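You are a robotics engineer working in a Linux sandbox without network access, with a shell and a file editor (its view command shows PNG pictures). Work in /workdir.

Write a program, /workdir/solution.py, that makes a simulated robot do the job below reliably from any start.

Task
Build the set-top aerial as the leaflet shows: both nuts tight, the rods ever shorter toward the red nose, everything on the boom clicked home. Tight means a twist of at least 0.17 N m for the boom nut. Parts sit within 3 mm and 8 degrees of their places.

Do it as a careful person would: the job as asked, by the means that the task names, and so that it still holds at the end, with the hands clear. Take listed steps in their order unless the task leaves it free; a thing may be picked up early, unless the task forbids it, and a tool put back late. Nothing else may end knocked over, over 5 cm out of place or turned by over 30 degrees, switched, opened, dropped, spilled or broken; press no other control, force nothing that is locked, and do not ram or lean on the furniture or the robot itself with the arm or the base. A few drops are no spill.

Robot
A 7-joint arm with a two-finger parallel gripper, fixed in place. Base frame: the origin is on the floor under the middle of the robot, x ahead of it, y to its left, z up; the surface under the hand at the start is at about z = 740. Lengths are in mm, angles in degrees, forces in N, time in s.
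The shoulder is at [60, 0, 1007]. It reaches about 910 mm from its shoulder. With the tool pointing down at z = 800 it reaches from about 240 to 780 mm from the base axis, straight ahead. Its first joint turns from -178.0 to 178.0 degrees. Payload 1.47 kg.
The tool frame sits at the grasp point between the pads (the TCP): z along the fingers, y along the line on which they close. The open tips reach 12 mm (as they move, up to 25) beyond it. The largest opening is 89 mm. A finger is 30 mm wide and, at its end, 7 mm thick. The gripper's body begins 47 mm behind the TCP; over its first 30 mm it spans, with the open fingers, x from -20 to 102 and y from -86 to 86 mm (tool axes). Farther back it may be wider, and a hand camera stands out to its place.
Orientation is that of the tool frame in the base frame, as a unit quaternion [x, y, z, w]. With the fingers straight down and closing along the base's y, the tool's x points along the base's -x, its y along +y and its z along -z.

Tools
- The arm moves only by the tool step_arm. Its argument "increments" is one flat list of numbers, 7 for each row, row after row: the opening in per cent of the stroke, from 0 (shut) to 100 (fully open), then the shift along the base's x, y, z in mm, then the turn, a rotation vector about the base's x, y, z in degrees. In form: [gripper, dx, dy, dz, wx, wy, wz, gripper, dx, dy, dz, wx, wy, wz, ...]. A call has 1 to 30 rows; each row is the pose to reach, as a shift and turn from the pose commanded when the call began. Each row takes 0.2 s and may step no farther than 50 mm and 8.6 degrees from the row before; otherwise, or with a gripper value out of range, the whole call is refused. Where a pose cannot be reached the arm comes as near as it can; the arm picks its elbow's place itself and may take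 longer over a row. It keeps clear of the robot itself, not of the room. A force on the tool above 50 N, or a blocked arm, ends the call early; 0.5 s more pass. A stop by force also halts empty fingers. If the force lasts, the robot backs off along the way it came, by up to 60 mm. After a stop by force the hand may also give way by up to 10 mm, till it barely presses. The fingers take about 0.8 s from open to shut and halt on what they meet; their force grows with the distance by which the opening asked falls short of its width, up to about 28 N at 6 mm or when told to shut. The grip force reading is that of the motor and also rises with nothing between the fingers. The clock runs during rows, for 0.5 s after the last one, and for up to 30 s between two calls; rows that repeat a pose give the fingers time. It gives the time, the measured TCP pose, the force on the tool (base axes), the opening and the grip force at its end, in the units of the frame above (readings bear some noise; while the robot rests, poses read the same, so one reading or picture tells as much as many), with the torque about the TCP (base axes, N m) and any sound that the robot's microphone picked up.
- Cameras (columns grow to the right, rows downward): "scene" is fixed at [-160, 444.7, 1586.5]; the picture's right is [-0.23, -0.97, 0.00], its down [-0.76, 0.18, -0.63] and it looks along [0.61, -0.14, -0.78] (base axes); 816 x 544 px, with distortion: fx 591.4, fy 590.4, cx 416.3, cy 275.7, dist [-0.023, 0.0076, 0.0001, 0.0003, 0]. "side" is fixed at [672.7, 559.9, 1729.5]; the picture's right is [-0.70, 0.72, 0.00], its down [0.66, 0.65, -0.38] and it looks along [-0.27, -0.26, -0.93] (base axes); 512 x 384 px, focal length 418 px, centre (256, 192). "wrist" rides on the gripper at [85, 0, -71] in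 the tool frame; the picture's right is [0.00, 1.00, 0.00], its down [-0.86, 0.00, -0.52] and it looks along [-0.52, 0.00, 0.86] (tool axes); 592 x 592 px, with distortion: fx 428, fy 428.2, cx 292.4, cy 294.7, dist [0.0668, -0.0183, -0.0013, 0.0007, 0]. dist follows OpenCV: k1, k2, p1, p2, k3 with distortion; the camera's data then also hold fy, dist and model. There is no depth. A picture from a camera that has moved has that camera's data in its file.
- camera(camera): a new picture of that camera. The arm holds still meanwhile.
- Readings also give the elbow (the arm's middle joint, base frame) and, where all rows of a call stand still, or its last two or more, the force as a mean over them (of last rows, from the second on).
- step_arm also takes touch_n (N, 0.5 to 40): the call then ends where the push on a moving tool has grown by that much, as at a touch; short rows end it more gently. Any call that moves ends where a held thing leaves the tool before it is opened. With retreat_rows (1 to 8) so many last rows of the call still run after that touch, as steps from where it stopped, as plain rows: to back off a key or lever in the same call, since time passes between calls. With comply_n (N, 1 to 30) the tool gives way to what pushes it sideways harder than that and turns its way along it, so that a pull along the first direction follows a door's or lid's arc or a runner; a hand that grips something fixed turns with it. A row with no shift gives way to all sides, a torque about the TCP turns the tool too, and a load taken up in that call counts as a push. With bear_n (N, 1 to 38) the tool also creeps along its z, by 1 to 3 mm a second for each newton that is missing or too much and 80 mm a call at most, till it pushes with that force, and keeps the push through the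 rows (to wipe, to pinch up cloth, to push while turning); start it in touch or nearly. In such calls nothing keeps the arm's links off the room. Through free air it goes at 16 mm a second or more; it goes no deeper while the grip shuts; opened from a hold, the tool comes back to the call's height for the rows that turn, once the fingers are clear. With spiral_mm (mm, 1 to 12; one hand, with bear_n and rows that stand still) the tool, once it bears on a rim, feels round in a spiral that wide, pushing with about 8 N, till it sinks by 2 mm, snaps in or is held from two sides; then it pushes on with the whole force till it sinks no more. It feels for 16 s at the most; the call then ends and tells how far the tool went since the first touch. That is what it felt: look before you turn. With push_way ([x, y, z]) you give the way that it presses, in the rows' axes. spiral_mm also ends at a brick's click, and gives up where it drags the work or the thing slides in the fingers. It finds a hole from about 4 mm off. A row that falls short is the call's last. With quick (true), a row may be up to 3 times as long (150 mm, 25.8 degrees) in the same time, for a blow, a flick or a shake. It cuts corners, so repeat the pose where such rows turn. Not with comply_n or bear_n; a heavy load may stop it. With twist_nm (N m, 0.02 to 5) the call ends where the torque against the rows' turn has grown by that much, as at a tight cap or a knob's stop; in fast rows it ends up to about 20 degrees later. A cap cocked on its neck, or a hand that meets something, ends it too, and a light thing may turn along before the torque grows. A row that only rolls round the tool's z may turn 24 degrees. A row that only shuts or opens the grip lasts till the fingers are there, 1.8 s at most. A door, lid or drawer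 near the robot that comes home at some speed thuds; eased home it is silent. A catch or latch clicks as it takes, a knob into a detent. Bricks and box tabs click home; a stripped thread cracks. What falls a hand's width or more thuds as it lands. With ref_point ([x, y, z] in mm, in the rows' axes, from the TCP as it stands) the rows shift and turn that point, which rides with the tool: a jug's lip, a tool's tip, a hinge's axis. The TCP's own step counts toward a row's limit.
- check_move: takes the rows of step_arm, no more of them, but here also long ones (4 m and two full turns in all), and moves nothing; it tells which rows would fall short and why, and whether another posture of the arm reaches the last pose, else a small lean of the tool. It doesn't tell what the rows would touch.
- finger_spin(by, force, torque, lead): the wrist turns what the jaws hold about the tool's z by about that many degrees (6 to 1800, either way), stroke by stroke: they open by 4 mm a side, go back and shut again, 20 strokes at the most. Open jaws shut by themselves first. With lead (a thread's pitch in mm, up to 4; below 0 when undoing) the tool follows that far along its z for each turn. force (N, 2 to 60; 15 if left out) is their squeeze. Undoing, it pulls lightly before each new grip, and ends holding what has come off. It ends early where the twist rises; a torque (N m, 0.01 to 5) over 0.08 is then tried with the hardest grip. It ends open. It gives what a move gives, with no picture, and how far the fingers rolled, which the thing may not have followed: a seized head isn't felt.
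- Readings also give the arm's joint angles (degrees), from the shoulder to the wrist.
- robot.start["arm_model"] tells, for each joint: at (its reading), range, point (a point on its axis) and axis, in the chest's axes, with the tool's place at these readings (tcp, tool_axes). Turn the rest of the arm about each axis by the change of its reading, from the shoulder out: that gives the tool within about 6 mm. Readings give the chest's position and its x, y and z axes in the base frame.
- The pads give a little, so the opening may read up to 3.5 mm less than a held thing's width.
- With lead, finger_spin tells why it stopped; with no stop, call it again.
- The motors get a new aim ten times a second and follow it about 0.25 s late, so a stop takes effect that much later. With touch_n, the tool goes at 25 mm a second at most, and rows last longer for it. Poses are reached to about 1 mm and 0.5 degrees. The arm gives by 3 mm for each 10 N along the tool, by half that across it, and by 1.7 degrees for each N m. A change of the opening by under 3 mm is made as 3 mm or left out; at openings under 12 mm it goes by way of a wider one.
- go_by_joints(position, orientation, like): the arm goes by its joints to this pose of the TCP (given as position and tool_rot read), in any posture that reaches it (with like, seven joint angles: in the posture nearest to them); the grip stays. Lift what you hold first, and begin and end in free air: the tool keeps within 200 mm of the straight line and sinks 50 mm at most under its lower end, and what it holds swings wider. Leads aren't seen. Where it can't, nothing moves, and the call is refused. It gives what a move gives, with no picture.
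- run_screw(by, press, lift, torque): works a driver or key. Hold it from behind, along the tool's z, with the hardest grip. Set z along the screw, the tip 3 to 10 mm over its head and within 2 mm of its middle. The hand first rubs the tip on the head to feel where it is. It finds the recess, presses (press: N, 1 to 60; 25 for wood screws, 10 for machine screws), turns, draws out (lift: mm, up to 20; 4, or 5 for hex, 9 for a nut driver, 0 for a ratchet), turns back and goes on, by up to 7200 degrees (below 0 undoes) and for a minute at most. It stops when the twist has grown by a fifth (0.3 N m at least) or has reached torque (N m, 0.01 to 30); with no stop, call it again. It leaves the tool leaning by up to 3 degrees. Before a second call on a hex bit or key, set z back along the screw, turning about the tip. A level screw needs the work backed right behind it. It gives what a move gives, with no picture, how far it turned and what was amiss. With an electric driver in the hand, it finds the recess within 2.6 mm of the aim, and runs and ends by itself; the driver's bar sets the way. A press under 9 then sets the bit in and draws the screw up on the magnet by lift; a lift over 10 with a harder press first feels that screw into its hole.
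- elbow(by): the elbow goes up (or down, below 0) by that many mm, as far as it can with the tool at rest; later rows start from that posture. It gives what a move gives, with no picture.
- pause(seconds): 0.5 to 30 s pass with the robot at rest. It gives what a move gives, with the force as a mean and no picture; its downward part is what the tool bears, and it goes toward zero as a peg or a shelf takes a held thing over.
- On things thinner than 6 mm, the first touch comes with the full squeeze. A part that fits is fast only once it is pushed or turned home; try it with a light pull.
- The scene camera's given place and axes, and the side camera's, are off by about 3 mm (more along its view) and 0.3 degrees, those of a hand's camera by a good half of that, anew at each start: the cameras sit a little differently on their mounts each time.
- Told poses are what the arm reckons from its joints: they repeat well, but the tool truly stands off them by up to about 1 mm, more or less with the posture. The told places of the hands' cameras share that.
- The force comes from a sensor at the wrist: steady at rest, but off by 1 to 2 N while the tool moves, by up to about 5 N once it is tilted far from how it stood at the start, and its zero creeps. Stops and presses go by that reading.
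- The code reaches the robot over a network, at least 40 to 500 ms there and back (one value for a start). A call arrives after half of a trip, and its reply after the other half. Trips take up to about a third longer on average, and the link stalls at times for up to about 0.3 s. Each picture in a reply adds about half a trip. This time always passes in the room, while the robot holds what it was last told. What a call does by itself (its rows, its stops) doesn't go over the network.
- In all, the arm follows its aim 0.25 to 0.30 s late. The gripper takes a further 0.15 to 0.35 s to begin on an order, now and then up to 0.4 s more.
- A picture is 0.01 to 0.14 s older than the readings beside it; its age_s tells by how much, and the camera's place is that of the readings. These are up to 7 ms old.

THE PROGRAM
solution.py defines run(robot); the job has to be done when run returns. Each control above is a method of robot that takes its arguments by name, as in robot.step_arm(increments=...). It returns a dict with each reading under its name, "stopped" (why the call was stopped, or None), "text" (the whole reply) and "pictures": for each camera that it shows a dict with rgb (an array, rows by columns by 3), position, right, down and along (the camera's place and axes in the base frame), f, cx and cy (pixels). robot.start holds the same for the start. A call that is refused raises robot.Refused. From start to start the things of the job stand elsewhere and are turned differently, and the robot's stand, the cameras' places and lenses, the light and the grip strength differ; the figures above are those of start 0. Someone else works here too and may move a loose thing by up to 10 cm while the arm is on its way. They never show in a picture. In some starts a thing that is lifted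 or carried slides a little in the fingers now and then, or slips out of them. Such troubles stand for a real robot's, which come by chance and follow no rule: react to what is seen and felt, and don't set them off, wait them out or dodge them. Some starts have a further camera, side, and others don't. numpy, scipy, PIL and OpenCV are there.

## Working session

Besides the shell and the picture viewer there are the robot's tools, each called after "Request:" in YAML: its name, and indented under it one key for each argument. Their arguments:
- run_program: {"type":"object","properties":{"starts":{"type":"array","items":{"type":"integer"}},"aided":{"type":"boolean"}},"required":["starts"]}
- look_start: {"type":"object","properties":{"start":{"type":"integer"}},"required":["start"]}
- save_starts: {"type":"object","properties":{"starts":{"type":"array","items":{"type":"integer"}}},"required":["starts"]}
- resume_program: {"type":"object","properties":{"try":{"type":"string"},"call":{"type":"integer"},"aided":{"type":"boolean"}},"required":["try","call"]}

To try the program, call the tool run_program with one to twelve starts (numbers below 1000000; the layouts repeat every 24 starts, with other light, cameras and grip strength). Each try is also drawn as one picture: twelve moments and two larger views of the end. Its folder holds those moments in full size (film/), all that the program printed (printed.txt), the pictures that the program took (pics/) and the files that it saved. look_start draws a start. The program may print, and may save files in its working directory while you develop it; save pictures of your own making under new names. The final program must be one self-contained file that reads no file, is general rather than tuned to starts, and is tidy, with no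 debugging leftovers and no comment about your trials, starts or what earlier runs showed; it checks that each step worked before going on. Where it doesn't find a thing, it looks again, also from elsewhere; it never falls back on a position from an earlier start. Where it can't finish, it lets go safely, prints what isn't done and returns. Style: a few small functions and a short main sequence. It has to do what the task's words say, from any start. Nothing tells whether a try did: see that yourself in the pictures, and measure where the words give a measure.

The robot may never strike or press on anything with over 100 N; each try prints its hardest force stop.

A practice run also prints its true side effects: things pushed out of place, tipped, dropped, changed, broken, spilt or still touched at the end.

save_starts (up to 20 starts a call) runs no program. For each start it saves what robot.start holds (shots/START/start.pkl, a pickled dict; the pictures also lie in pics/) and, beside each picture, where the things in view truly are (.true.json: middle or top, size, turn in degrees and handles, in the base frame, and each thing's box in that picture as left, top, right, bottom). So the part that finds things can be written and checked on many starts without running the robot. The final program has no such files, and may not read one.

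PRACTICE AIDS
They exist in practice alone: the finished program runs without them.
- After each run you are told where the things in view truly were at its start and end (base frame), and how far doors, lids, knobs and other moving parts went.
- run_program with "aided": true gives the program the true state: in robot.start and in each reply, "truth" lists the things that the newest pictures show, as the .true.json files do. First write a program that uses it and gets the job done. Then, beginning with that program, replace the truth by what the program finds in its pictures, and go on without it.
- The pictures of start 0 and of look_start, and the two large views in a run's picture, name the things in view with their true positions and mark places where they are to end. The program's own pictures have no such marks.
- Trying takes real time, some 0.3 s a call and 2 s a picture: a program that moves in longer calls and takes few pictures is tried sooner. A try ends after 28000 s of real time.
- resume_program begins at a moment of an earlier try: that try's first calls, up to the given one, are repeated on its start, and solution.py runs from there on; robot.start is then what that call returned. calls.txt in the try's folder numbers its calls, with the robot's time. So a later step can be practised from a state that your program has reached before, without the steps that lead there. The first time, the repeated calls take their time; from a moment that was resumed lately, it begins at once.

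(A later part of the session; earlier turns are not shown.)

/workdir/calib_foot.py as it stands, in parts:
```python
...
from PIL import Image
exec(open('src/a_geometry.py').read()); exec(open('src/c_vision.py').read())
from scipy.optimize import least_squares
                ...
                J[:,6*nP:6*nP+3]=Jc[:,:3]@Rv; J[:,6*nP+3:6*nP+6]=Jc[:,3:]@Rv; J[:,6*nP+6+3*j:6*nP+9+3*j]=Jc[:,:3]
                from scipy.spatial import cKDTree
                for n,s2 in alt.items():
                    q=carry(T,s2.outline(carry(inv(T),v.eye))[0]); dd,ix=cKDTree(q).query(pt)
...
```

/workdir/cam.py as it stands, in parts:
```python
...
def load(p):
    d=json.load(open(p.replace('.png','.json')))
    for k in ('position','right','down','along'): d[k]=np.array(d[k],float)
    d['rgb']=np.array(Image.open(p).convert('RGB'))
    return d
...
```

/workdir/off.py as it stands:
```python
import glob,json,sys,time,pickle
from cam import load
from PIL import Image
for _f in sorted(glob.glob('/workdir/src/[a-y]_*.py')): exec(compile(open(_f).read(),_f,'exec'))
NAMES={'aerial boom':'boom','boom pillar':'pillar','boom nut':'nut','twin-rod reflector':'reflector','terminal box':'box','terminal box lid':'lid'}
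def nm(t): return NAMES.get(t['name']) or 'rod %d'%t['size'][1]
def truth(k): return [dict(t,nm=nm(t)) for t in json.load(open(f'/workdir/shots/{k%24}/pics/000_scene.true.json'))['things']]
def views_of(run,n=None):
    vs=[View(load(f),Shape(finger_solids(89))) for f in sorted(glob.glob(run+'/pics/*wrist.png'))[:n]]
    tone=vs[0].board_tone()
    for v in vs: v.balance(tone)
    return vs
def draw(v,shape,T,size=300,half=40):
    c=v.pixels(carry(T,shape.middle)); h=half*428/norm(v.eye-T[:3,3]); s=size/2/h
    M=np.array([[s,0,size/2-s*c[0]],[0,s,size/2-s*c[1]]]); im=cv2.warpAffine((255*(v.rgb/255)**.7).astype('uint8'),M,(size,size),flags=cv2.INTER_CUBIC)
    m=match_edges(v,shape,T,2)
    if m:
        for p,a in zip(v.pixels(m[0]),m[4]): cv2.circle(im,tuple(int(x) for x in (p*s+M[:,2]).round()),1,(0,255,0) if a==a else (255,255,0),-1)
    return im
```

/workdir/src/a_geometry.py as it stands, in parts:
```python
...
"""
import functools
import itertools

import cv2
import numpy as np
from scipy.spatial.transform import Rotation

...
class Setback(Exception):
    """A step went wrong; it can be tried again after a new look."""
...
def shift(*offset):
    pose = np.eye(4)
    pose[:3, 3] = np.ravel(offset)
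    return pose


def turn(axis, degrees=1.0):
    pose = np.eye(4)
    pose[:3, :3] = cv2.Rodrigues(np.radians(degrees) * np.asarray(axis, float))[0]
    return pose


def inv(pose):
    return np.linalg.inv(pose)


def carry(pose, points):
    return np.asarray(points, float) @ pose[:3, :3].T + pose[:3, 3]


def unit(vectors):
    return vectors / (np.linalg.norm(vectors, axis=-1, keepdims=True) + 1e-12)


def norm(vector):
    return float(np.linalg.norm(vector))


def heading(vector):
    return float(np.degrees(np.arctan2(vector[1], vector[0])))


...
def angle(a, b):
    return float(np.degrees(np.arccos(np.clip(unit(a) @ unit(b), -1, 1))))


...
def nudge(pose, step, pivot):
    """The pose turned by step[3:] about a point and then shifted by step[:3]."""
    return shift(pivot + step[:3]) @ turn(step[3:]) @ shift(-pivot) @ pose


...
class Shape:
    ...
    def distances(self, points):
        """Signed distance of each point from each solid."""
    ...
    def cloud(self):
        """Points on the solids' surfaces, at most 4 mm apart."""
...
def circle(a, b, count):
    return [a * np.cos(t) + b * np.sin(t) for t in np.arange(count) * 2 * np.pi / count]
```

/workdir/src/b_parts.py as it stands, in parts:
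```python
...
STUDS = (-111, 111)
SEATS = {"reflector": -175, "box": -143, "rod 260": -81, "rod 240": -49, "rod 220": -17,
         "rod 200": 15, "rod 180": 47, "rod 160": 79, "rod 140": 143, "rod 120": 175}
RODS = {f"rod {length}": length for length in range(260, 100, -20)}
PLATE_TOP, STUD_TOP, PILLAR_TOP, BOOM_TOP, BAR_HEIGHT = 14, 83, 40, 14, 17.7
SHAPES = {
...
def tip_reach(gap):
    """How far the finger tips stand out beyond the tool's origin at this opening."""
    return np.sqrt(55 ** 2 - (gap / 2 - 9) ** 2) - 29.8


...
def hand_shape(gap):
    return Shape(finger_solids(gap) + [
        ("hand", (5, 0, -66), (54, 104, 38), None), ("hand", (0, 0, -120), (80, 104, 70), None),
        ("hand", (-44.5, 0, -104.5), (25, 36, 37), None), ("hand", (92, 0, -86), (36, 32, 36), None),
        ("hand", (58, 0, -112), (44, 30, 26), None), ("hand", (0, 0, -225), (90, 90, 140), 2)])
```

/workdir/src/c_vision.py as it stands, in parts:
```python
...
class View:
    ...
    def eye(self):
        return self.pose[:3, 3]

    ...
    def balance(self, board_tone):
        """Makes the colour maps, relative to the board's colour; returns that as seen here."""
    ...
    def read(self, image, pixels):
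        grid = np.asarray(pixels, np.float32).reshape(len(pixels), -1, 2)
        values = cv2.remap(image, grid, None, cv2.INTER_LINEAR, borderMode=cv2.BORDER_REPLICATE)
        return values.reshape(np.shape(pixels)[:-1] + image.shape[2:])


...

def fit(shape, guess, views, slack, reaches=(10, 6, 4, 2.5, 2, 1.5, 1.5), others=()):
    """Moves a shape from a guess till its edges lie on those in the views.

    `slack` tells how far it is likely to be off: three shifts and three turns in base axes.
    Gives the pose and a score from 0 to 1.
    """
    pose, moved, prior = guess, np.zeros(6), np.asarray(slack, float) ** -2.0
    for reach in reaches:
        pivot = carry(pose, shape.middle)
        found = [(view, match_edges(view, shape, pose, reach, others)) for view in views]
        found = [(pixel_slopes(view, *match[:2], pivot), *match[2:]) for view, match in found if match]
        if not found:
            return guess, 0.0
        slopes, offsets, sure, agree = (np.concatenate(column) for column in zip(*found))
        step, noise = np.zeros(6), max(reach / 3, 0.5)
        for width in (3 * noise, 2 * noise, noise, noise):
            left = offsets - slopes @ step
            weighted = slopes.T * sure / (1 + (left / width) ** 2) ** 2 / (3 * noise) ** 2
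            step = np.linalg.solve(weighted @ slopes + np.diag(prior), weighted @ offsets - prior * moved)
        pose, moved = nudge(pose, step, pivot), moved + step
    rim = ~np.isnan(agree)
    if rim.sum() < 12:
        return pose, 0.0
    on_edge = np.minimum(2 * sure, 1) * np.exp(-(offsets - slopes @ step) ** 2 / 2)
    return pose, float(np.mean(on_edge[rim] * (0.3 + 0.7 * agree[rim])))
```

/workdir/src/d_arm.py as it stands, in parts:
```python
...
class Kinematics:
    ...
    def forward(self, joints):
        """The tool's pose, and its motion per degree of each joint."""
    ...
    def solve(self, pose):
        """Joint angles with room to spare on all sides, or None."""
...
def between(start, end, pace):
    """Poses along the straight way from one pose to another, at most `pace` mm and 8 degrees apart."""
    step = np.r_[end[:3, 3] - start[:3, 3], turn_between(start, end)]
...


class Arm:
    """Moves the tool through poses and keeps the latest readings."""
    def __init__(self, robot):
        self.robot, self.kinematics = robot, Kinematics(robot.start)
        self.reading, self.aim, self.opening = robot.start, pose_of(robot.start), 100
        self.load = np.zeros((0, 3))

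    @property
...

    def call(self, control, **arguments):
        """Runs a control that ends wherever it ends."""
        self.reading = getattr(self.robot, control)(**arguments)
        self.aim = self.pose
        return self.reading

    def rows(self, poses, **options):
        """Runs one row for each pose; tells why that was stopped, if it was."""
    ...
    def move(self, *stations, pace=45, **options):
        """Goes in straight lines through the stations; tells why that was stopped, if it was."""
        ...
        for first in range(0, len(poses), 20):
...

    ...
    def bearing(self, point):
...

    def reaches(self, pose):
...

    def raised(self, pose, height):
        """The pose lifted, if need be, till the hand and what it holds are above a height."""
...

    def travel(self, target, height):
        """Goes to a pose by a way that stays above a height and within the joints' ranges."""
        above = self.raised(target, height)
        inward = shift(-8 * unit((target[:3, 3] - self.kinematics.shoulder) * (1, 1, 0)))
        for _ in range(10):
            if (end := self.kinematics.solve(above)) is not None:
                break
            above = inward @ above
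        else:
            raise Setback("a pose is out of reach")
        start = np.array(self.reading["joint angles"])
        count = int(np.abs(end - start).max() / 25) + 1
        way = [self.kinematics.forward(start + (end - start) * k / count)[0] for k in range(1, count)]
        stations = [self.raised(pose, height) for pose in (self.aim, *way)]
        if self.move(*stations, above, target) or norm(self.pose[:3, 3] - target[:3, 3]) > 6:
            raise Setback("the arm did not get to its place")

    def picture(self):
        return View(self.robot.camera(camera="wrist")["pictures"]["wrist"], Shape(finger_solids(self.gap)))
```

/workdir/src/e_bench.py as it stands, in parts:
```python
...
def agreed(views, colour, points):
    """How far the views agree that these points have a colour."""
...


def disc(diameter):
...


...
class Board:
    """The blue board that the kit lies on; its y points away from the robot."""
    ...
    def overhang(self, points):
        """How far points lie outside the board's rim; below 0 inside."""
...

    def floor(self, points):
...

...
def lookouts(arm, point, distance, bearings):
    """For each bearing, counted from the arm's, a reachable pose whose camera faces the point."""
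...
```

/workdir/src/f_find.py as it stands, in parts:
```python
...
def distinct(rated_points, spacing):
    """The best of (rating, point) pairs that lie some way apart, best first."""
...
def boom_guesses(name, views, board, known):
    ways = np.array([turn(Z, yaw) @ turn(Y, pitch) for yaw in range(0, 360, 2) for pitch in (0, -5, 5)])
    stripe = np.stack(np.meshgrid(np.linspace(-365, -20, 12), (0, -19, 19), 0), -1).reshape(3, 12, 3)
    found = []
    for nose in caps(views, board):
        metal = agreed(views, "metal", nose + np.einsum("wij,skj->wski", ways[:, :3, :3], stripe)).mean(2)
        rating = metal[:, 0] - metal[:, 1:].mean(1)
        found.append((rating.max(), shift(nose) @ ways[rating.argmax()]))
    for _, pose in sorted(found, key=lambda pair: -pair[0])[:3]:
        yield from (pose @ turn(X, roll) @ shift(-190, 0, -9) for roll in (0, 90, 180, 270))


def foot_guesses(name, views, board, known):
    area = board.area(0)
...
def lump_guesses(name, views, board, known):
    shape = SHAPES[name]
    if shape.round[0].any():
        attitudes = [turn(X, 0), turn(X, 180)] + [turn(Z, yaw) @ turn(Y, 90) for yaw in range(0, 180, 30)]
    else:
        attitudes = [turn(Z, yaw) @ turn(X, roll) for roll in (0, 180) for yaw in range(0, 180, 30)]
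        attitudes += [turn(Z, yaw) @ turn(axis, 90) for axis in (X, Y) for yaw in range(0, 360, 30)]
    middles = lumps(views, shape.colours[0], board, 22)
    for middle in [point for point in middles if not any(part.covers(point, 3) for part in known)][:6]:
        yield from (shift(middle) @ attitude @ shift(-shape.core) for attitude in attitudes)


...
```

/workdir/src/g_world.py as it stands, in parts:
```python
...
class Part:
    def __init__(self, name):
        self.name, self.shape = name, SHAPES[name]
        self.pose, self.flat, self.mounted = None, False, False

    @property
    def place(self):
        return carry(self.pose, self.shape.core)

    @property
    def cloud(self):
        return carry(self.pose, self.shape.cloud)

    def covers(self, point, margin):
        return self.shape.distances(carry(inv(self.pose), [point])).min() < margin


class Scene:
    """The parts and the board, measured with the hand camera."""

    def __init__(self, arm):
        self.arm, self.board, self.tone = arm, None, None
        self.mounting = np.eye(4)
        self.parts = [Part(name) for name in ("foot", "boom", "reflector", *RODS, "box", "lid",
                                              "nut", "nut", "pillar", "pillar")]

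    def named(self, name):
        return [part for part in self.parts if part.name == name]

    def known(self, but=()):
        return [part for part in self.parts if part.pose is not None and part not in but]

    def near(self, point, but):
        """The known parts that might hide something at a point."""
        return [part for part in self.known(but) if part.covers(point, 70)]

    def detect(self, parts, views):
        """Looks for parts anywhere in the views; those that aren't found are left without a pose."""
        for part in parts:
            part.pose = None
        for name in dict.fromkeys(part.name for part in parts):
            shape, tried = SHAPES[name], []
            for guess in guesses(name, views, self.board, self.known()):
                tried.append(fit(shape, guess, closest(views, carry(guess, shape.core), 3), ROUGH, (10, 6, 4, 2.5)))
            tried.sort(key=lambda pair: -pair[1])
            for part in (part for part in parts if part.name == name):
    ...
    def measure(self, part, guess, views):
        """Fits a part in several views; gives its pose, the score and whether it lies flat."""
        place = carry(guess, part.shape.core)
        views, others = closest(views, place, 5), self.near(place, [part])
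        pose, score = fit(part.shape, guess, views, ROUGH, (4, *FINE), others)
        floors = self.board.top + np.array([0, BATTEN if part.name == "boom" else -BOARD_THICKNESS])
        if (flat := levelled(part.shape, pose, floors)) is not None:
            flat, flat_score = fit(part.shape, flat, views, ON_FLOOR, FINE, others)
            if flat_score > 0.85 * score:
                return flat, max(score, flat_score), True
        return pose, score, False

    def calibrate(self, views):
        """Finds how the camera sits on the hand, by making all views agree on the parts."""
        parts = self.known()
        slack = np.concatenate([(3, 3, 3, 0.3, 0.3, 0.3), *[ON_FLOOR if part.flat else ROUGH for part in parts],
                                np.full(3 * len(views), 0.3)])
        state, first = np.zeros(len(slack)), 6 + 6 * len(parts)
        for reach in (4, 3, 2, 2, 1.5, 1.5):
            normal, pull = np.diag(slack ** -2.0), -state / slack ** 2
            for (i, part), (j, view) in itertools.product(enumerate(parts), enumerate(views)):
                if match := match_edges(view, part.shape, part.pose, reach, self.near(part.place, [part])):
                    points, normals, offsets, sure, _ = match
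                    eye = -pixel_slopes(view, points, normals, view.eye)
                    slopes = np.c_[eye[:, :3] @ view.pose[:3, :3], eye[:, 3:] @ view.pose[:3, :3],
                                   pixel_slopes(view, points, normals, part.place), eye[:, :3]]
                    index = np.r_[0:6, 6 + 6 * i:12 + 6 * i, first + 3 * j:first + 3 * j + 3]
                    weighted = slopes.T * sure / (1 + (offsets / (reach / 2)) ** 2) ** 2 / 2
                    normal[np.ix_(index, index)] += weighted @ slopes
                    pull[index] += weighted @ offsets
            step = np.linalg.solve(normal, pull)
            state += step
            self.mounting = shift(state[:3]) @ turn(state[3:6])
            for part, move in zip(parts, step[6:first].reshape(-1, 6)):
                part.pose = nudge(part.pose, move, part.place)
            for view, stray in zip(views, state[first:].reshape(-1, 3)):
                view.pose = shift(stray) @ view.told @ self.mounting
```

```bash
cd /workdir && python - <<'EOF'
s=open('src/f_find.py').read()
s=s.replace("for roll in (0, 90, 180, 270))\n\n\ndef foot","for roll in (0, 90))\n\n\ndef foot")
s=s.replace("""        attitudes = [turn(X, 0), turn(X, 180)] + [turn(Z, yaw) @ turn(Y, 90) for yaw in range(0, 180, 30)]
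""","""        attitudes = [turn(X, roll) for roll in ((0,) if name in EITHER_WAY_UP else (0, 180))]
        attitudes += [turn(Z, yaw) @ turn(Y, 90) for yaw in range(0, 360, 30)]
""")
open('src/f_find.py','w').write(s)
s=open('src/b_parts.py').read()
s=s.replace("PLATE_TOP, STUD_TOP,",'EITHER_WAY_UP = ("pillar", "boom")\nPLATE_TOP, STUD_TOP,',1)
open('src/b_parts.py','w').write(s)
s=open('src/c_vision.py').read()
s=s.replace("def fit(shape, guess, views, slack, reaches=(10, 6, 4, 2.5, 2, 1.5, 1.5), others=()):","def fit(shape, guess, views, slack, reaches, others=(), axes=np.eye(4)):")
s=s.replace("three shifts and three turns in base axes.","three shifts and three turns along the axes.")
s=s.replace("    pose, moved, prior = guess, np.zeros(6), np.asarray(slack, float) ** -2.0\n","    frame = np.kron(np.eye(2), axes[:3, :3])\n    pose, moved, prior = guess, np.zeros(6), frame / np.square(slack) @ frame.T\n")
s=s.replace("weighted @ slopes + np.diag(prior), weighted @ offsets - prior * moved)","weighted @ slopes + prior, weighted @ offsets - prior @ moved)")
open('src/c_vision.py','w').write(s)

s=open('src/d_arm.py').read()
a=s.index("    def travel("); b=s.index("    def picture(")
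s=s[:a]+'''    def follow(self, *stations, **options):
        """Goes to each station in turn, where nothing should be in the way."""
        for station in stations:
            if self.move(station, **options) or norm(self.pose[:3, 3] - station[:3, 3]) > 5:
                raise Setback("the hand was stopped on its way")

    def overhead(self, pose, height):
        """A reachable pose over this one, above a height, with its joint angles; or None."""
        above = self.raised(pose, height)
        inward = shift(-8 * unit((pose[:3, 3] - self.kinematics.shoulder) * (1, 1, 0)))
        for _ in range(6):
            if (joints := self.kinematics.solve(above)) is not None:
                return above, joints
            above = inward @ above
        return None

    def travel(self, target, height):
        """Goes to a pose by a way that stays above a height and within the joints' ranges."""
        if not (goal := self.overhead(target, height)):
            raise Setback("a pose is out of reach")
        self.follow((self.overhead(self.aim, height) or [self.raised(self.aim, height)])[0])
        (above, end), start = goal, np.array(self.reading["joint angles"])
        count = int(np.abs(end - start).max() / 25) + 1
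        way = [self.kinematics.forward(start + (end - start) * k / count)[0] for k in range(1, count)]
        if self.move(*(self.raised(pose, height) for pose in way), above):
            raise Setback("the hand was stopped on its way")
        if abs(self.reading["joint angles"][4] - end[4]) > 12:
            with contextlib.suppress(self.robot.Refused):
                self.call("elbow", by=60)
        self.follow(target)

'''+s[b:]
s=s.replace("        self.load = np.zeros((0, 3))\n","        self.load, self.sounds = np.zeros((0, 3)), []\n")
s=s.replace("        self.aim = self.pose\n        return self.reading\n","        self.aim = self.pose\n        self.sounds += re.findall(r\"[a-z]+\", str(self.reading.get(\"heard\", \"\")))\n        return self.reading\n")
s=s.replace('''    def call(self''','''    @property
    def force(self):
        return np.array(self.reading.get("mean force", self.reading["force"]))

    def call(self''')
open('src/d_arm.py','w').write(s)
s=open('src/a_geometry.py').read()
s=s.replace("import functools\nimport itertools\n","import collections\nimport contextlib\nimport functools\nimport itertools\nimport re\n")
open('src/a_geometry.py','w').write(s)

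s=open('src/g_world.py').read()
s=s.replace("np.full(3 * len(views), 0.3)])","*[(0.3, 0.3, 0.3, 0.08, 0.08, 0.08)] * len(views)])")
s=s.replace("normals, part.place), eye[:, :3]]","normals, part.place), eye]").replace("first + 3 * j:first + 3 * j + 3]","first + 6 * j:first + 6 * j + 6]")
s=s.replace("""state[first:].reshape(-1, 3)):
                view.pose = shift(stray) @ view.told @ self.mounting""","""state[first:].reshape(-1, 6)):
                view.pose = nudge(view.told @ self.mounting, stray, view.told[:3, 3])""")
s=s.replace("flat_score > 0.85 * score","flat_score > 0.7 * score")
s=s.replace("        self.mounting = np.eye(4)\n","        self.mounting, self.fixtures = np.eye(4), np.zeros((0, 3))\n")
s=s.replace("self.pose, self.flat, self.mounted = None, False, False","self.pose, self.flat, self.mounted = None, False, name == \"foot\"")
s=s.rstrip('\n')+'''

    @property
    def ceiling(self):
        """The height above which the hand can go anywhere."""
        tops = [carry(part.pose, part.shape.corners)[:, 2].max() for part in self.known()]
        return max(tops + [self.board.top + STUD_TOP]) + 15

    def look(self):
        view = self.arm.picture()
        view.pose = view.told @ self.mounting
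        self.tone = view.balance(self.tone)
        return view

    def look_at(self, point, distance, bearings, most=3):
        views = []
        for pose in lookouts(self.arm, point, distance, bearings)[:most]:
            self.arm.travel(pose, self.ceiling + 20)
            views.append(self.look())
        return views

    def sweep(self, distance, bearings):
        """Views of the whole board and what is round it."""
        return [view for k, x in enumerate((-0.78, 0, 0.78)) for view in self.look_at(
            carry(self.board.pose, (x * self.board.half[0], 0, self.board.top)), distance, bearings[::(-1) ** k])]

    def search(self, parts):
        """Looks for parts round their last places, and then everywhere from new sides."""
        places, views = [part.place for part in parts if part.pose is not None], []
        for place in places:
            views += self.look_at(place, 330, (-50, -310, -180, -100, -260))
        for distance, bearings in ((400, (-45, -315)), (340, (-110, -250)), (460, (-25, -180, -335)), (0, ())):
            if views:
                self.detect(parts, views)
            if not (parts := [part for part in parts if part.pose is None]) or not bearings:
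                return
            views += self.sweep(distance, bearings)

    def note_fixtures(self, views):
        """Notes the board's rim and the wooden battens on it as things to keep clear of."""
        area = self.board.area(0)
        wood = agreed(views, "wood", area + Z * BATTEN) > 0.5
        wood = cv2.morphologyEx(wood.view(np.uint8), cv2.MORPH_OPEN, disc(9)) > 0
        inside = self.board.overhang(area)
        self.fixtures = np.r_[area[wood & (inside < -10)] + Z * BATTEN, area[inside > -CELL / 2 - 1]]


'''
open('src/g_world.py','w').write(s)
EOF
cat > src/h_plan.py <<'EOF'
# ---------------------------------------------------------------- grips and places

Grip = collections.namedtuple("Grip", "tool width gap cost")
Grip.__doc__ = "The tool's pose in a part's frame, the width held, the opening to come with, a cost."
ROOM_NEEDED = 1.5
LEAFLET_SLOPE = np.radians(57)


def tool_at(anchor, closing, tilt, depth, width):
    """The tool coming from above with its tips so far past an anchor; a tilt lifts the camera."""
    pose, across = shift(anchor), unit(np.cross(Z, closing))
    pose[:3, :3] = np.transpose([across, closing, np.cross(across, closing)])
    return pose @ turn(Y, tilt) @ shift(0, 0, depth - tip_reach(width))


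def mounting_grips(name):
    """The grips from straight above that leave the fingers room where the part goes."""
    tips, widths, offsets = {
        "pillar": (22, dict.fromkeys(range(0, 180, 15), 20), (0,)),
        "nut": (4.5, dict.fromkeys(range(0, 180, 15), 24), (0,)),
        "boom": (3, {90: 20}, (0, -25, 25, -45, 45)),
        "box": (18, {90: 33.6}, (0,)),
        "lid": (7.5, {90: 34, 0: 24}, (0,)),
        "reflector": (33, {0: 6.8}, (0,)),
    }.get(name, (16.5, {0: 18}, (0,)))
    return [Grip(tool_at((x, 0, tips), turn(Z, yaw + flip)[:3, 0], 0, 0, width), width, width + spare, abs(x) / 10 + cost)
            for yaw, width in widths.items() for flip in (0, 180) for x in offsets
            for spare, cost in ((13, 0), (9, 1), (6, 3))]


def moving_grips(part):
    """All sorts of grips on a part as it lies, the plainest first."""
    pose, shape, holds = part.pose, part.shape, []
    if part.name in RODS or part.name == "reflector":
        level = unit(np.cross(pose[:3, 1], Z))
        heights = (BAR_HEIGHT,) if part.name in RODS else (22.6, 57.6)
        for z, y, lean, depth in itertools.product(heights, (34, -34, 46, -46, 75, -75), range(-30, 31, 10), (5, 2.5)):
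            if abs(y) < shape.high[1] - 12:
                holds.append((carry(pose, (0, y, z)), turn(pose[:3, 1], lean)[:3, :3] @ level, depth, 6.8,
                              abs(lean) / 15 + abs(y) / 40 - depth / 2))
    else:
        sides = dict(zip(map(tuple, np.eye(3)), 2 * shape.halves[0]))
        if shape.round[0].any():
            sides.update((tuple(way), sides[tuple(X)]) for way in circle(X, Y, 24)[1:12])
        for (way, width), depth in itertools.product(sides.items(), (9, 6, 3, 0)):
            if abs(pose[2, :3] @ way) < 0.45 and width < 60:
                holds.append((part.place, pose[:3, :3] @ way, depth, width, abs(pose[2, :3] @ way) * 10 - depth / 3))
    grips = [Grip(inv(pose) @ tool_at(anchor, closing * flip, tilt, depth, width), width, width + spare,
                  cost + abs(tilt) / 12 - spare / 5)
             for anchor, closing, depth, width, cost in holds for flip in (1, -1) for spare in (13, 7)
             for tilt in (0, 15, -15, 30, -30, 45)]
    return sorted(grips, key=lambda grip: grip.cost)


def better_attitudes(part):
    """Rising lists of attitudes to set a part down in: upright, else on its side, else as it is.

    A part left a little short of an attitude tips into it by itself.
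    """
    attitude = shift(-part.pose[:3, 3]) @ part.pose
    ups = [attitude[:3, 2] * way for way in ((1, -1) if part.name in EITHER_WAY_UP else (1,))]
    tilt = min(angle(up, Z) for up in ups)
    for short in (0, 8, 15)[:1 if tilt < 30 else 3 if part.name in RODS else 2]:
        yield [turn(unit(np.cross(up, Z)), angle(up, Z) - short) @ attitude for up in ups if angle(up, Z) < 135], 0
    if tilt > 105:
        for short, fall in ((0, 0), (12, 3), (24, 7)):
            yield [turn(axis * way, tilt - 90 - short) @ attitude for axis in attitude[:3, :2].T for way in (1, -1)
                   if angle((turn(axis * way, tilt - 90) @ attitude)[:3, 2], Z) < 100], fall
    if tilt >= 30:
        yield [attitude], 2


class Room:
    """What the hand and a part in it have to keep clear of."""

    def __init__(self, scene, part):
        self.arm, self.board, self.part, self.ceiling = scene.arm, scene.board, part, scene.ceiling
        self.points = np.concatenate([scene.fixtures, *(other.cloud for other in scene.known([part]))])

    def distance(self, shape, pose, points):
        local = carry(inv(pose), points)
        return shape.distances(local[((local > shape.low - 8) & (local < shape.high + 8)).all(1)]).min(initial=8)

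    def headroom(self, tool, *gaps):
        """How far the hand stays above the floor and in front of the leaflet behind the board."""
        corners = carry(tool, np.concatenate([hand_shape(gap).corners for gap in gaps]))
        x, y, z = carry(inv(self.board.pose), corners).T
        leaflet = (self.board.half[1] + 15 - y) * np.sin(LEAFLET_SLOPE) + (z - TABLE) * np.cos(LEAFLET_SLOPE)
        return min((z - self.board.floor(corners)).min(), leaflet[np.abs(x) < 260].min(initial=99))

    def hand_room(self, grip, pose):
        """The room round the hand when it takes the part at this pose; 0 if it can't."""
        tool = pose @ grip.tool
        if self.headroom(tool, grip.gap, grip.width) < ROOM_NEEDED or not self.arm.reaches(tool):
            return 0
        own = self.distance(hand_shape(grip.gap), grip.tool, self.part.shape.cloud)
        return self.distance(hand_shape(grip.gap), tool, self.points) if own > ROOM_NEEDED else 0

    def way_out(self, grip, pose, loaded):
        """Stations that take the hand, with the part or without it, to where it can rise freely."""
        tool, hand = pose @ grip.tool, hand_shape(grip.width if loaded else grip.gap)
        first = shift(Z * 5) @ tool if loaded else tool @ shift(0, 0, -HOVER)
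        apart = self.points[self.part.shape.distances(carry(inv(pose), self.points)).min(1) > 2] if loaded else None
        for aside in [0 * X] + [way * far for far in (40, 90) for way in circle(X, Y, 8)]:
            stations = [first, shift(aside) @ first]
            if not self.arm.reaches(stations[1]) or not (top := self.arm.overhead(stations[1], self.ceiling + 30)):
                continue
            samples = [step for a, b in zip([tool, *stations], [*stations, top[0]]) for step in between(a, b, 12)]
            if all(self.distance(hand, step, self.points) > ROOM_NEEDED
                   and (not loaded or self.distance(self.part.shape, step @ inv(grip.tool), apart) > 0.5)
                   for step in samples):
                return stations
        return None

    def can_take(self, grip, pose):
        return (self.hand_room(grip, pose) > ROOM_NEEDED
                and self.way_out(grip, pose, False) and self.way_out(grip, pose, True))

    def mounting_grip(self, pose, seats):
        """The best grip with which the part can be taken from a pose to one of its seats, or None."""
        if angle(pose[:3, 2], Z) > 12:
            return None
        rated = [(min(room, 5) - grip.cost, grip) for grip in mounting_grips(self.part.name)
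                 if (room := self.hand_room(grip, pose)) > ROOM_NEEDED]
        rated.sort(key=lambda pair: -pair[0])
        return next((grip for _, grip in rated if self.can_take(grip, pose)
                     and any(self.arm.reaches(shift(Z * 30) @ seat @ grip.tool) for seat in seats)), None)

    @functools.cached_property
    def spots(self):
        """Free places on the board within easy reach, the roomiest first."""
        grid = self.board.area(-22, 12).reshape(-1, 3)
        radius = np.linalg.norm((grid - self.arm.kinematics.shoulder)[:, :2], axis=1)
        room = cKDTree(self.points[self.points[:, 2] > self.board.top + 2, :2]).query(grid[:, :2])[0]
        rating = np.minimum(room, 75) - np.maximum(np.abs(radius - 480) - 80, 0) / 4
        return distinct(zip(rating[room > 28], grid[room > 28]), 40)[:24]

    def resting_pose(self, grip, attitudes, fall, seats):
        """Where the part, held like this, can be set down in one of the attitudes; or None."""
        shape = self.part.shape
        for attitude in attitudes:
            lowest = carry(attitude, shape.cloud)[:, 2].min()
            hand = min(carry(attitude @ grip.tool, hand_shape(gap).corners)[:, 2].min() for gap in (grip.gap, grip.width))
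            height = max(0, lowest - hand + ROOM_NEEDED + 0.5)
            if height > fall:
                continue
            laid = shift(*-carry(attitude, shape.core)[:2], height - lowest) @ attitude
            upright = angle(laid[:3, 2], Z) < 30
            for spot in self.spots:
                outward = self.arm.bearing(spot) - heading(laid[:3, 2])
                for yaw in (0, 30, -30, 60, -60, 90, -90, 120, -120, 150, -150, 180):
                    pose = shift(spot) @ turn(Z, heading(self.board.pose[:, 0]) - heading(laid[:3, 1]) + yaw
                                              if upright else outward + yaw) @ laid
                    if (self.distance(shape, pose, self.points[self.points[:, 2] > self.board.top + 2]) > 4
                            and self.hand_room(grip, pose) > 5 and self.can_take(grip, pose)
                            and (not upright or not seats or self.mounting_grip(stood_up(shape, pose), seats))):
                        return pose
        return None

    def rearrangement(self, seats):
        """A grip, and a pose to set the part down in, that bring it closer to being mountable."""
        grips = moving_grips(self.part)
        takes = functools.cache(lambda k: self.can_take(grips[k], self.part.pose))
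        grips = [grip for grip in grips if self.headroom(self.part.pose @ grip.tool, grip.gap, grip.width) > ROOM_NEEDED]
        for attitudes, fall in better_attitudes(self.part):
            tries = 0
            for k, grip in enumerate(grips):
                if tries < 6 and (suited := [a for a in attitudes if self.hand_lift(grip, a) <= fall]) and takes(k):
                    if (pose := self.resting_pose(grip, suited, seats)) is not None:
                        return grip, pose
                    tries += 1
        raise Setback("there is no way to take it")


def stood_up(shape, pose):
    return nudge(pose, np.r_[0, 0, 0, unit(np.cross(pose[:3, 2], Z)) * angle(pose[:3, 2], Z)], pose[:3, 3])


HOVER = 40


EOF
python - <<'EOF'
s=open('/workdir/src/h_plan.py').read()
a=s.index("    def resting_pose("); b=s.index("    def rearrangement(")
s=s[:a]+'''    def hand_lift(self, grip, attitude):
        """How far the part stays above the floor, in this attitude, when the hand gets down to it."""
        hand = np.r_[hand_shape(grip.gap).corners, hand_shape(grip.width).corners]
        return max(0, carry(attitude, self.part.shape.cloud)[:, 2].min() + ROOM_NEEDED + 0.5
                   - carry(attitude @ grip.tool, hand)[:, 2].min())

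    def resting_pose(self, grip, attitudes, seats=()):
        """Where the part, held like this, can be set down in one of the attitudes; or None.

        Upright, it has to be mountable from there; else its top should face away from the robot.
        """
        shape, things = self.part.shape, self.points[self.points[:, 2] > self.board.top + 2]
        for attitude, spot in itertools.product(attitudes, self.spots):
            height = self.hand_lift(grip, attitude) - carry(attitude, shape.cloud)[:, 2].min()
            laid = shift(*-carry(attitude, shape.core)[:2], height) @ attitude
            upright = angle(laid[:3, 2], Z) < 30
            best = (heading(self.board.pose[:, 0]) - heading(laid[:3, 0]) if upright
                    else self.arm.bearing(spot) - heading(laid[:3, 2]))
            for yaw in sorted(range(-180, 180, 30), key=abs):
                pose = shift(spot) @ turn(Z, best + yaw) @ laid
                if (self.distance(shape, pose, things) > 4 and self.hand_room(grip, pose) > 5
                        and self.can_take(grip, pose)
                        and not (upright and seats and not self.mounting_grip(stood_up(pose), seats))):
                    return pose
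        return None

'''+s[b:]
s=s.replace("def stood_up(shape, pose):","def stood_up(pose):").replace("\n\nHOVER = 40\n\n","\n").replace("ROOM_NEEDED = 1.5\n","ROOM_NEEDED, HOVER = 1.5, 40\n")
s=s.replace("""        grips = moving_grips(self.part)
        takes = functools.cache(lambda k: self.can_take(grips[k], self.part.pose))
        grips = [grip for grip in grips if self.headroom(self.part.pose @ grip.tool, grip.gap, grip.width) > ROOM_NEEDED]
""","""        grips = [grip for grip in moving_grips(self.part)
                 if self.headroom(self.part.pose @ grip.tool, grip.gap, grip.width) > ROOM_NEEDED]
        takes = functools.cache(lambda k: self.can_take(grips[k], self.part.pose))
""")
open('/workdir/src/h_plan.py','w').write(s)
s=open('/workdir/src/a_geometry.py').read()
s=s.replace("from scipy.spatial.transform","from scipy.spatial import cKDTree\nfrom scipy.spatial.transform")
open('/workdir/src/a_geometry.py','w').write(s)
EOF
cat > tp.py <<'EOF'
exec(open('off.py').read())
# offline planning on the true layouts
def fake(k):
    st=pickle.load(open(f'shots/{k}/start.pkl','rb'))
    class R: start=st
    arm=Arm(R); S=Scene(arm); T=truth(k)
    B=Board.__new__(Board); B.top=748; B.half=np.array([360,163.])
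    slots={'rod 260':258,'rod 240':-222,'rod 220':334,'rod 200':-298,'rod 180':220,'rod 160':-336,'rod 140':-260,'rod 120':296}
    U=unit(np.array([1.,-1,0])); V=unit(np.array([1.,1,0]))
    c=np.median([np.array(t['centre'])-U*slots[t['nm']]-V*27 for t in T if t['nm'] in slots],0)
    B.pose=shift(c[0],c[1],0)@turn(Z,-45); S.board=B
    area=B.area(0); loc=carry(inv(B.pose),area)
    S.fixtures=np.r_[area[(np.abs(np.abs(loc[...,0])-128)<6)&(np.abs(loc[...,1]+121)<23)]+Z*8,area[B.overhang(area)>-2.5]]
    S.named('foot')[0].pose=B.pose@shift(0,27,748)
    for t in T:
        p=next(p for p in S.named(t['nm']) if p.pose is None)
        p.pose=shift(t['centre'])@turn(Z,t['yaw'])@turn(Y,t['tilt']*SIGN)@shift(-p.shape.middle)
        if p.name!='boom':
            p.pose=shift(Z*(t['foot_top_z'][0] if t['tilt'] in(0,90) else p.cloud[:,2].min())-Z*p.cloud[:,2].min())@p.pose
    return S
def seats_of(S,p,n):
    F=S.named('foot')[0].pose; Bm=F@shift(0,0,54)
    if p.name=='pillar': return [F@shift(STUDS[n],0,14)@turn(Z,a) for a in range(0,360,45)]
    if p.name=='nut': return [F@shift(STUDS[n],0,68)@turn(Z,a) for a in range(0,360,45)]
    if p.name=='boom': return [Bm]
    if p.name=='lid': return [Bm@shift(-143,0,3.3+26.1)@turn(Z,a) for a in (0,180)]
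    return [Bm@shift(SEATS[p.name],0,3.3)@turn(Z,a) for a in (0,180)]
SIGN=-1 if '-m' in sys.argv else 1
for k in [int(a) for a in sys.argv[1:] if a[0]!='-']:
    S=fake(k); out=[]
    for name in ('pillar','boom','nut','box','lid','reflector',*RODS):
        for n,p in enumerate(S.named(name)):
            seats=seats_of(S,p,n)
            for step in range(5):
                t=time.time(); room=Room(S,p); g=room.mounting_grip(p.pose,seats)
                if g: 
                    if g.cost>1: out.append(f'{name}:c{g.cost:.0f}')
                    break
                tilt=angle(p.pose[:3,2],Z)
                try: g,pose=room.rearrangement(seats)
                except Setback: out.append(f'{name} FAIL tilt {tilt:.0f} r {norm(p.place[:2]-(60,0)):.0f} {time.time()-t:.0f}s'); break
                a=(p.pose@g.tool)[:3,2]; b=(pose@g.tool)[:3,2]; nt=angle(pose[:3,2],Z)
                out.append(f'{name} {tilt:.0f}>{nt:.0f} lean {angle(a,-Z):.0f}>{angle(b,-Z):.0f} @{carry(inv(S.board.pose),pose[:3,3])[:2].round().astype(int)} {time.time()-t:.0f}s')
                if nt<30: pose=stood_up(pose)
                elif nt<135: pose=nudge(pose,np.r_[0,0,0,unit(np.cross(pose[:3,2],Z))*(nt-90)],pose[:3,3])
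                p.pose=pose; p.pose=shift(Z*(748-p.cloud[:,2].min()))@pose
            p.pose=seats[0]
    print(k,' | '.join(out),flush=True)
EOF
(OPENBLAS_NUM_THREADS=1 timeout 500 python tp.py 0 1 2 3 > /tmp/a.txt 2>&1 &  OPENBLAS_NUM_THREADS=1 timeout 500 python tp.py 4 8 22 5 > /tmp/b.txt 2>&1; wait); cat /tmp/a.txt /tmp/b.txt
```

```text
0 box 90>8 lean 15>67 @[-341 -143] 0s | rod 240 0>0 lean 20>20 @[-338 -141] 1s | rod 180 90>90 lean 0>0 @[-327 -154] 0s | rod 180 90>8 lean 30>52 @[-339 -143] 0s
1 nut 0>0 lean 15>15 @[ -38 -141] 1s | box 100>0 lean 30>70 @[ -38 -141] 0s | reflector 0>0 lean 0>0 @[ -38 -141] 1s | rod 240 0>0 lean 20>20 @[  -2 -141] 1s | rod 180 0>0 lean 0>0 @[ 214 -141] 0s | rod 160 90>90 lean 0>0 @[-354 -134] 0s | rod 160 90>8 lean 30>52 @[-340 -141] 0s
2 reflector 0>0 lean 10>10 @[ -38 -141] 1s | rod 240 0>0 lean 20>20 @[  -2 -141] 1s | rod 220 0>0 lean 0>0 @[  22 -141] 0s | rod 200 0>0 lean 0>0 @[  34 -141] 1s | rod 180 0>0 lean 0>0 @[ 214 -141] 0s | rod 160 0>0 lean 10>10 @[ 214 -141] 1s | rod 140 0>0 lean 0>0 @[ 214 -141] 0s
3 box FAIL tilt 90 r 634 0s | lid 0>0 lean 15>15 @[ 334 -141] 0s | rod 240 0>0 lean 20>20 @[-254 -141] 1s | rod 220 175>95 lean 0>85 @[-253 -159] 0s | rod 220 90>15 lean 0>75 @[-254 -146] 1s | rod 180 0>0 lean 0>0 @[-266 -141] 0s | rod 160 90>8 lean 30>52 @[-338 -143] 0s
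4 nut 0>0 lean 15>15 @[-338 -141] 2s | box 101>101 lean 0>0 @[-335 -165] 0s | box 90>0 lean 30>60 @[-338 -141] 0s | reflector 0>0 lean 0>0 @[-338 -141] 1s | rod 240 0>0 lean 20>20 @[-338 -141] 1s | rod 180 0>0 lean 0>0 @[-338 -141] 0s
8 boom:c2 | nut 0>0 lean 15>15 @[ -50 -141] 2s | box 90>90 lean 15>15 @[ -52 -166] 0s | box 90>8 lean 15>67 @[ -53 -141] 0s | rod 240 0>0 lean 20>20 @[-254 -141] 1s | rod 180 0>0 lean 0>0 @[-254 -141] 0s | rod 160 FAIL tilt 114 r 803 1s
22 box 101>101 lean 0>0 @[-334 -165] 0s | box 90>0 lean 30>60 @[-338 -141] 0s | rod 240 0>0 lean 20>20 @[-338 -141] 1s | rod 180 90>90 lean 0>0 @[-327 -155] 0s | rod 180 90>8 lean 30>52 @[-340 -141] 0s | rod 160 90>90 lean 0>0 @[-327 -155] 0s | rod 160 90>8 lean 30>52 @[-340 -141] 0s
5 box 90>90 lean 0>0 @[ -40 -116] 0s | box 90>90 lean 0>0 @[ -40 -116] 0s | box 90>90 lean 0>0 @[ -40 -116] 0s | box 90>90 lean 0>0 @[ -40 -116] 0s | box 90>90 lean 0>0 @[ -40 -116] 0s | reflector 0>0 lean 0>0 @[-338 -141] 1s | rod 240 FAIL tilt 90 r 607 1s | rod 180 0>0 lean 0>0 @[-338 -141] 0s | rod 160 71>0 lean 20>51 @[-338 -141] 1s
```

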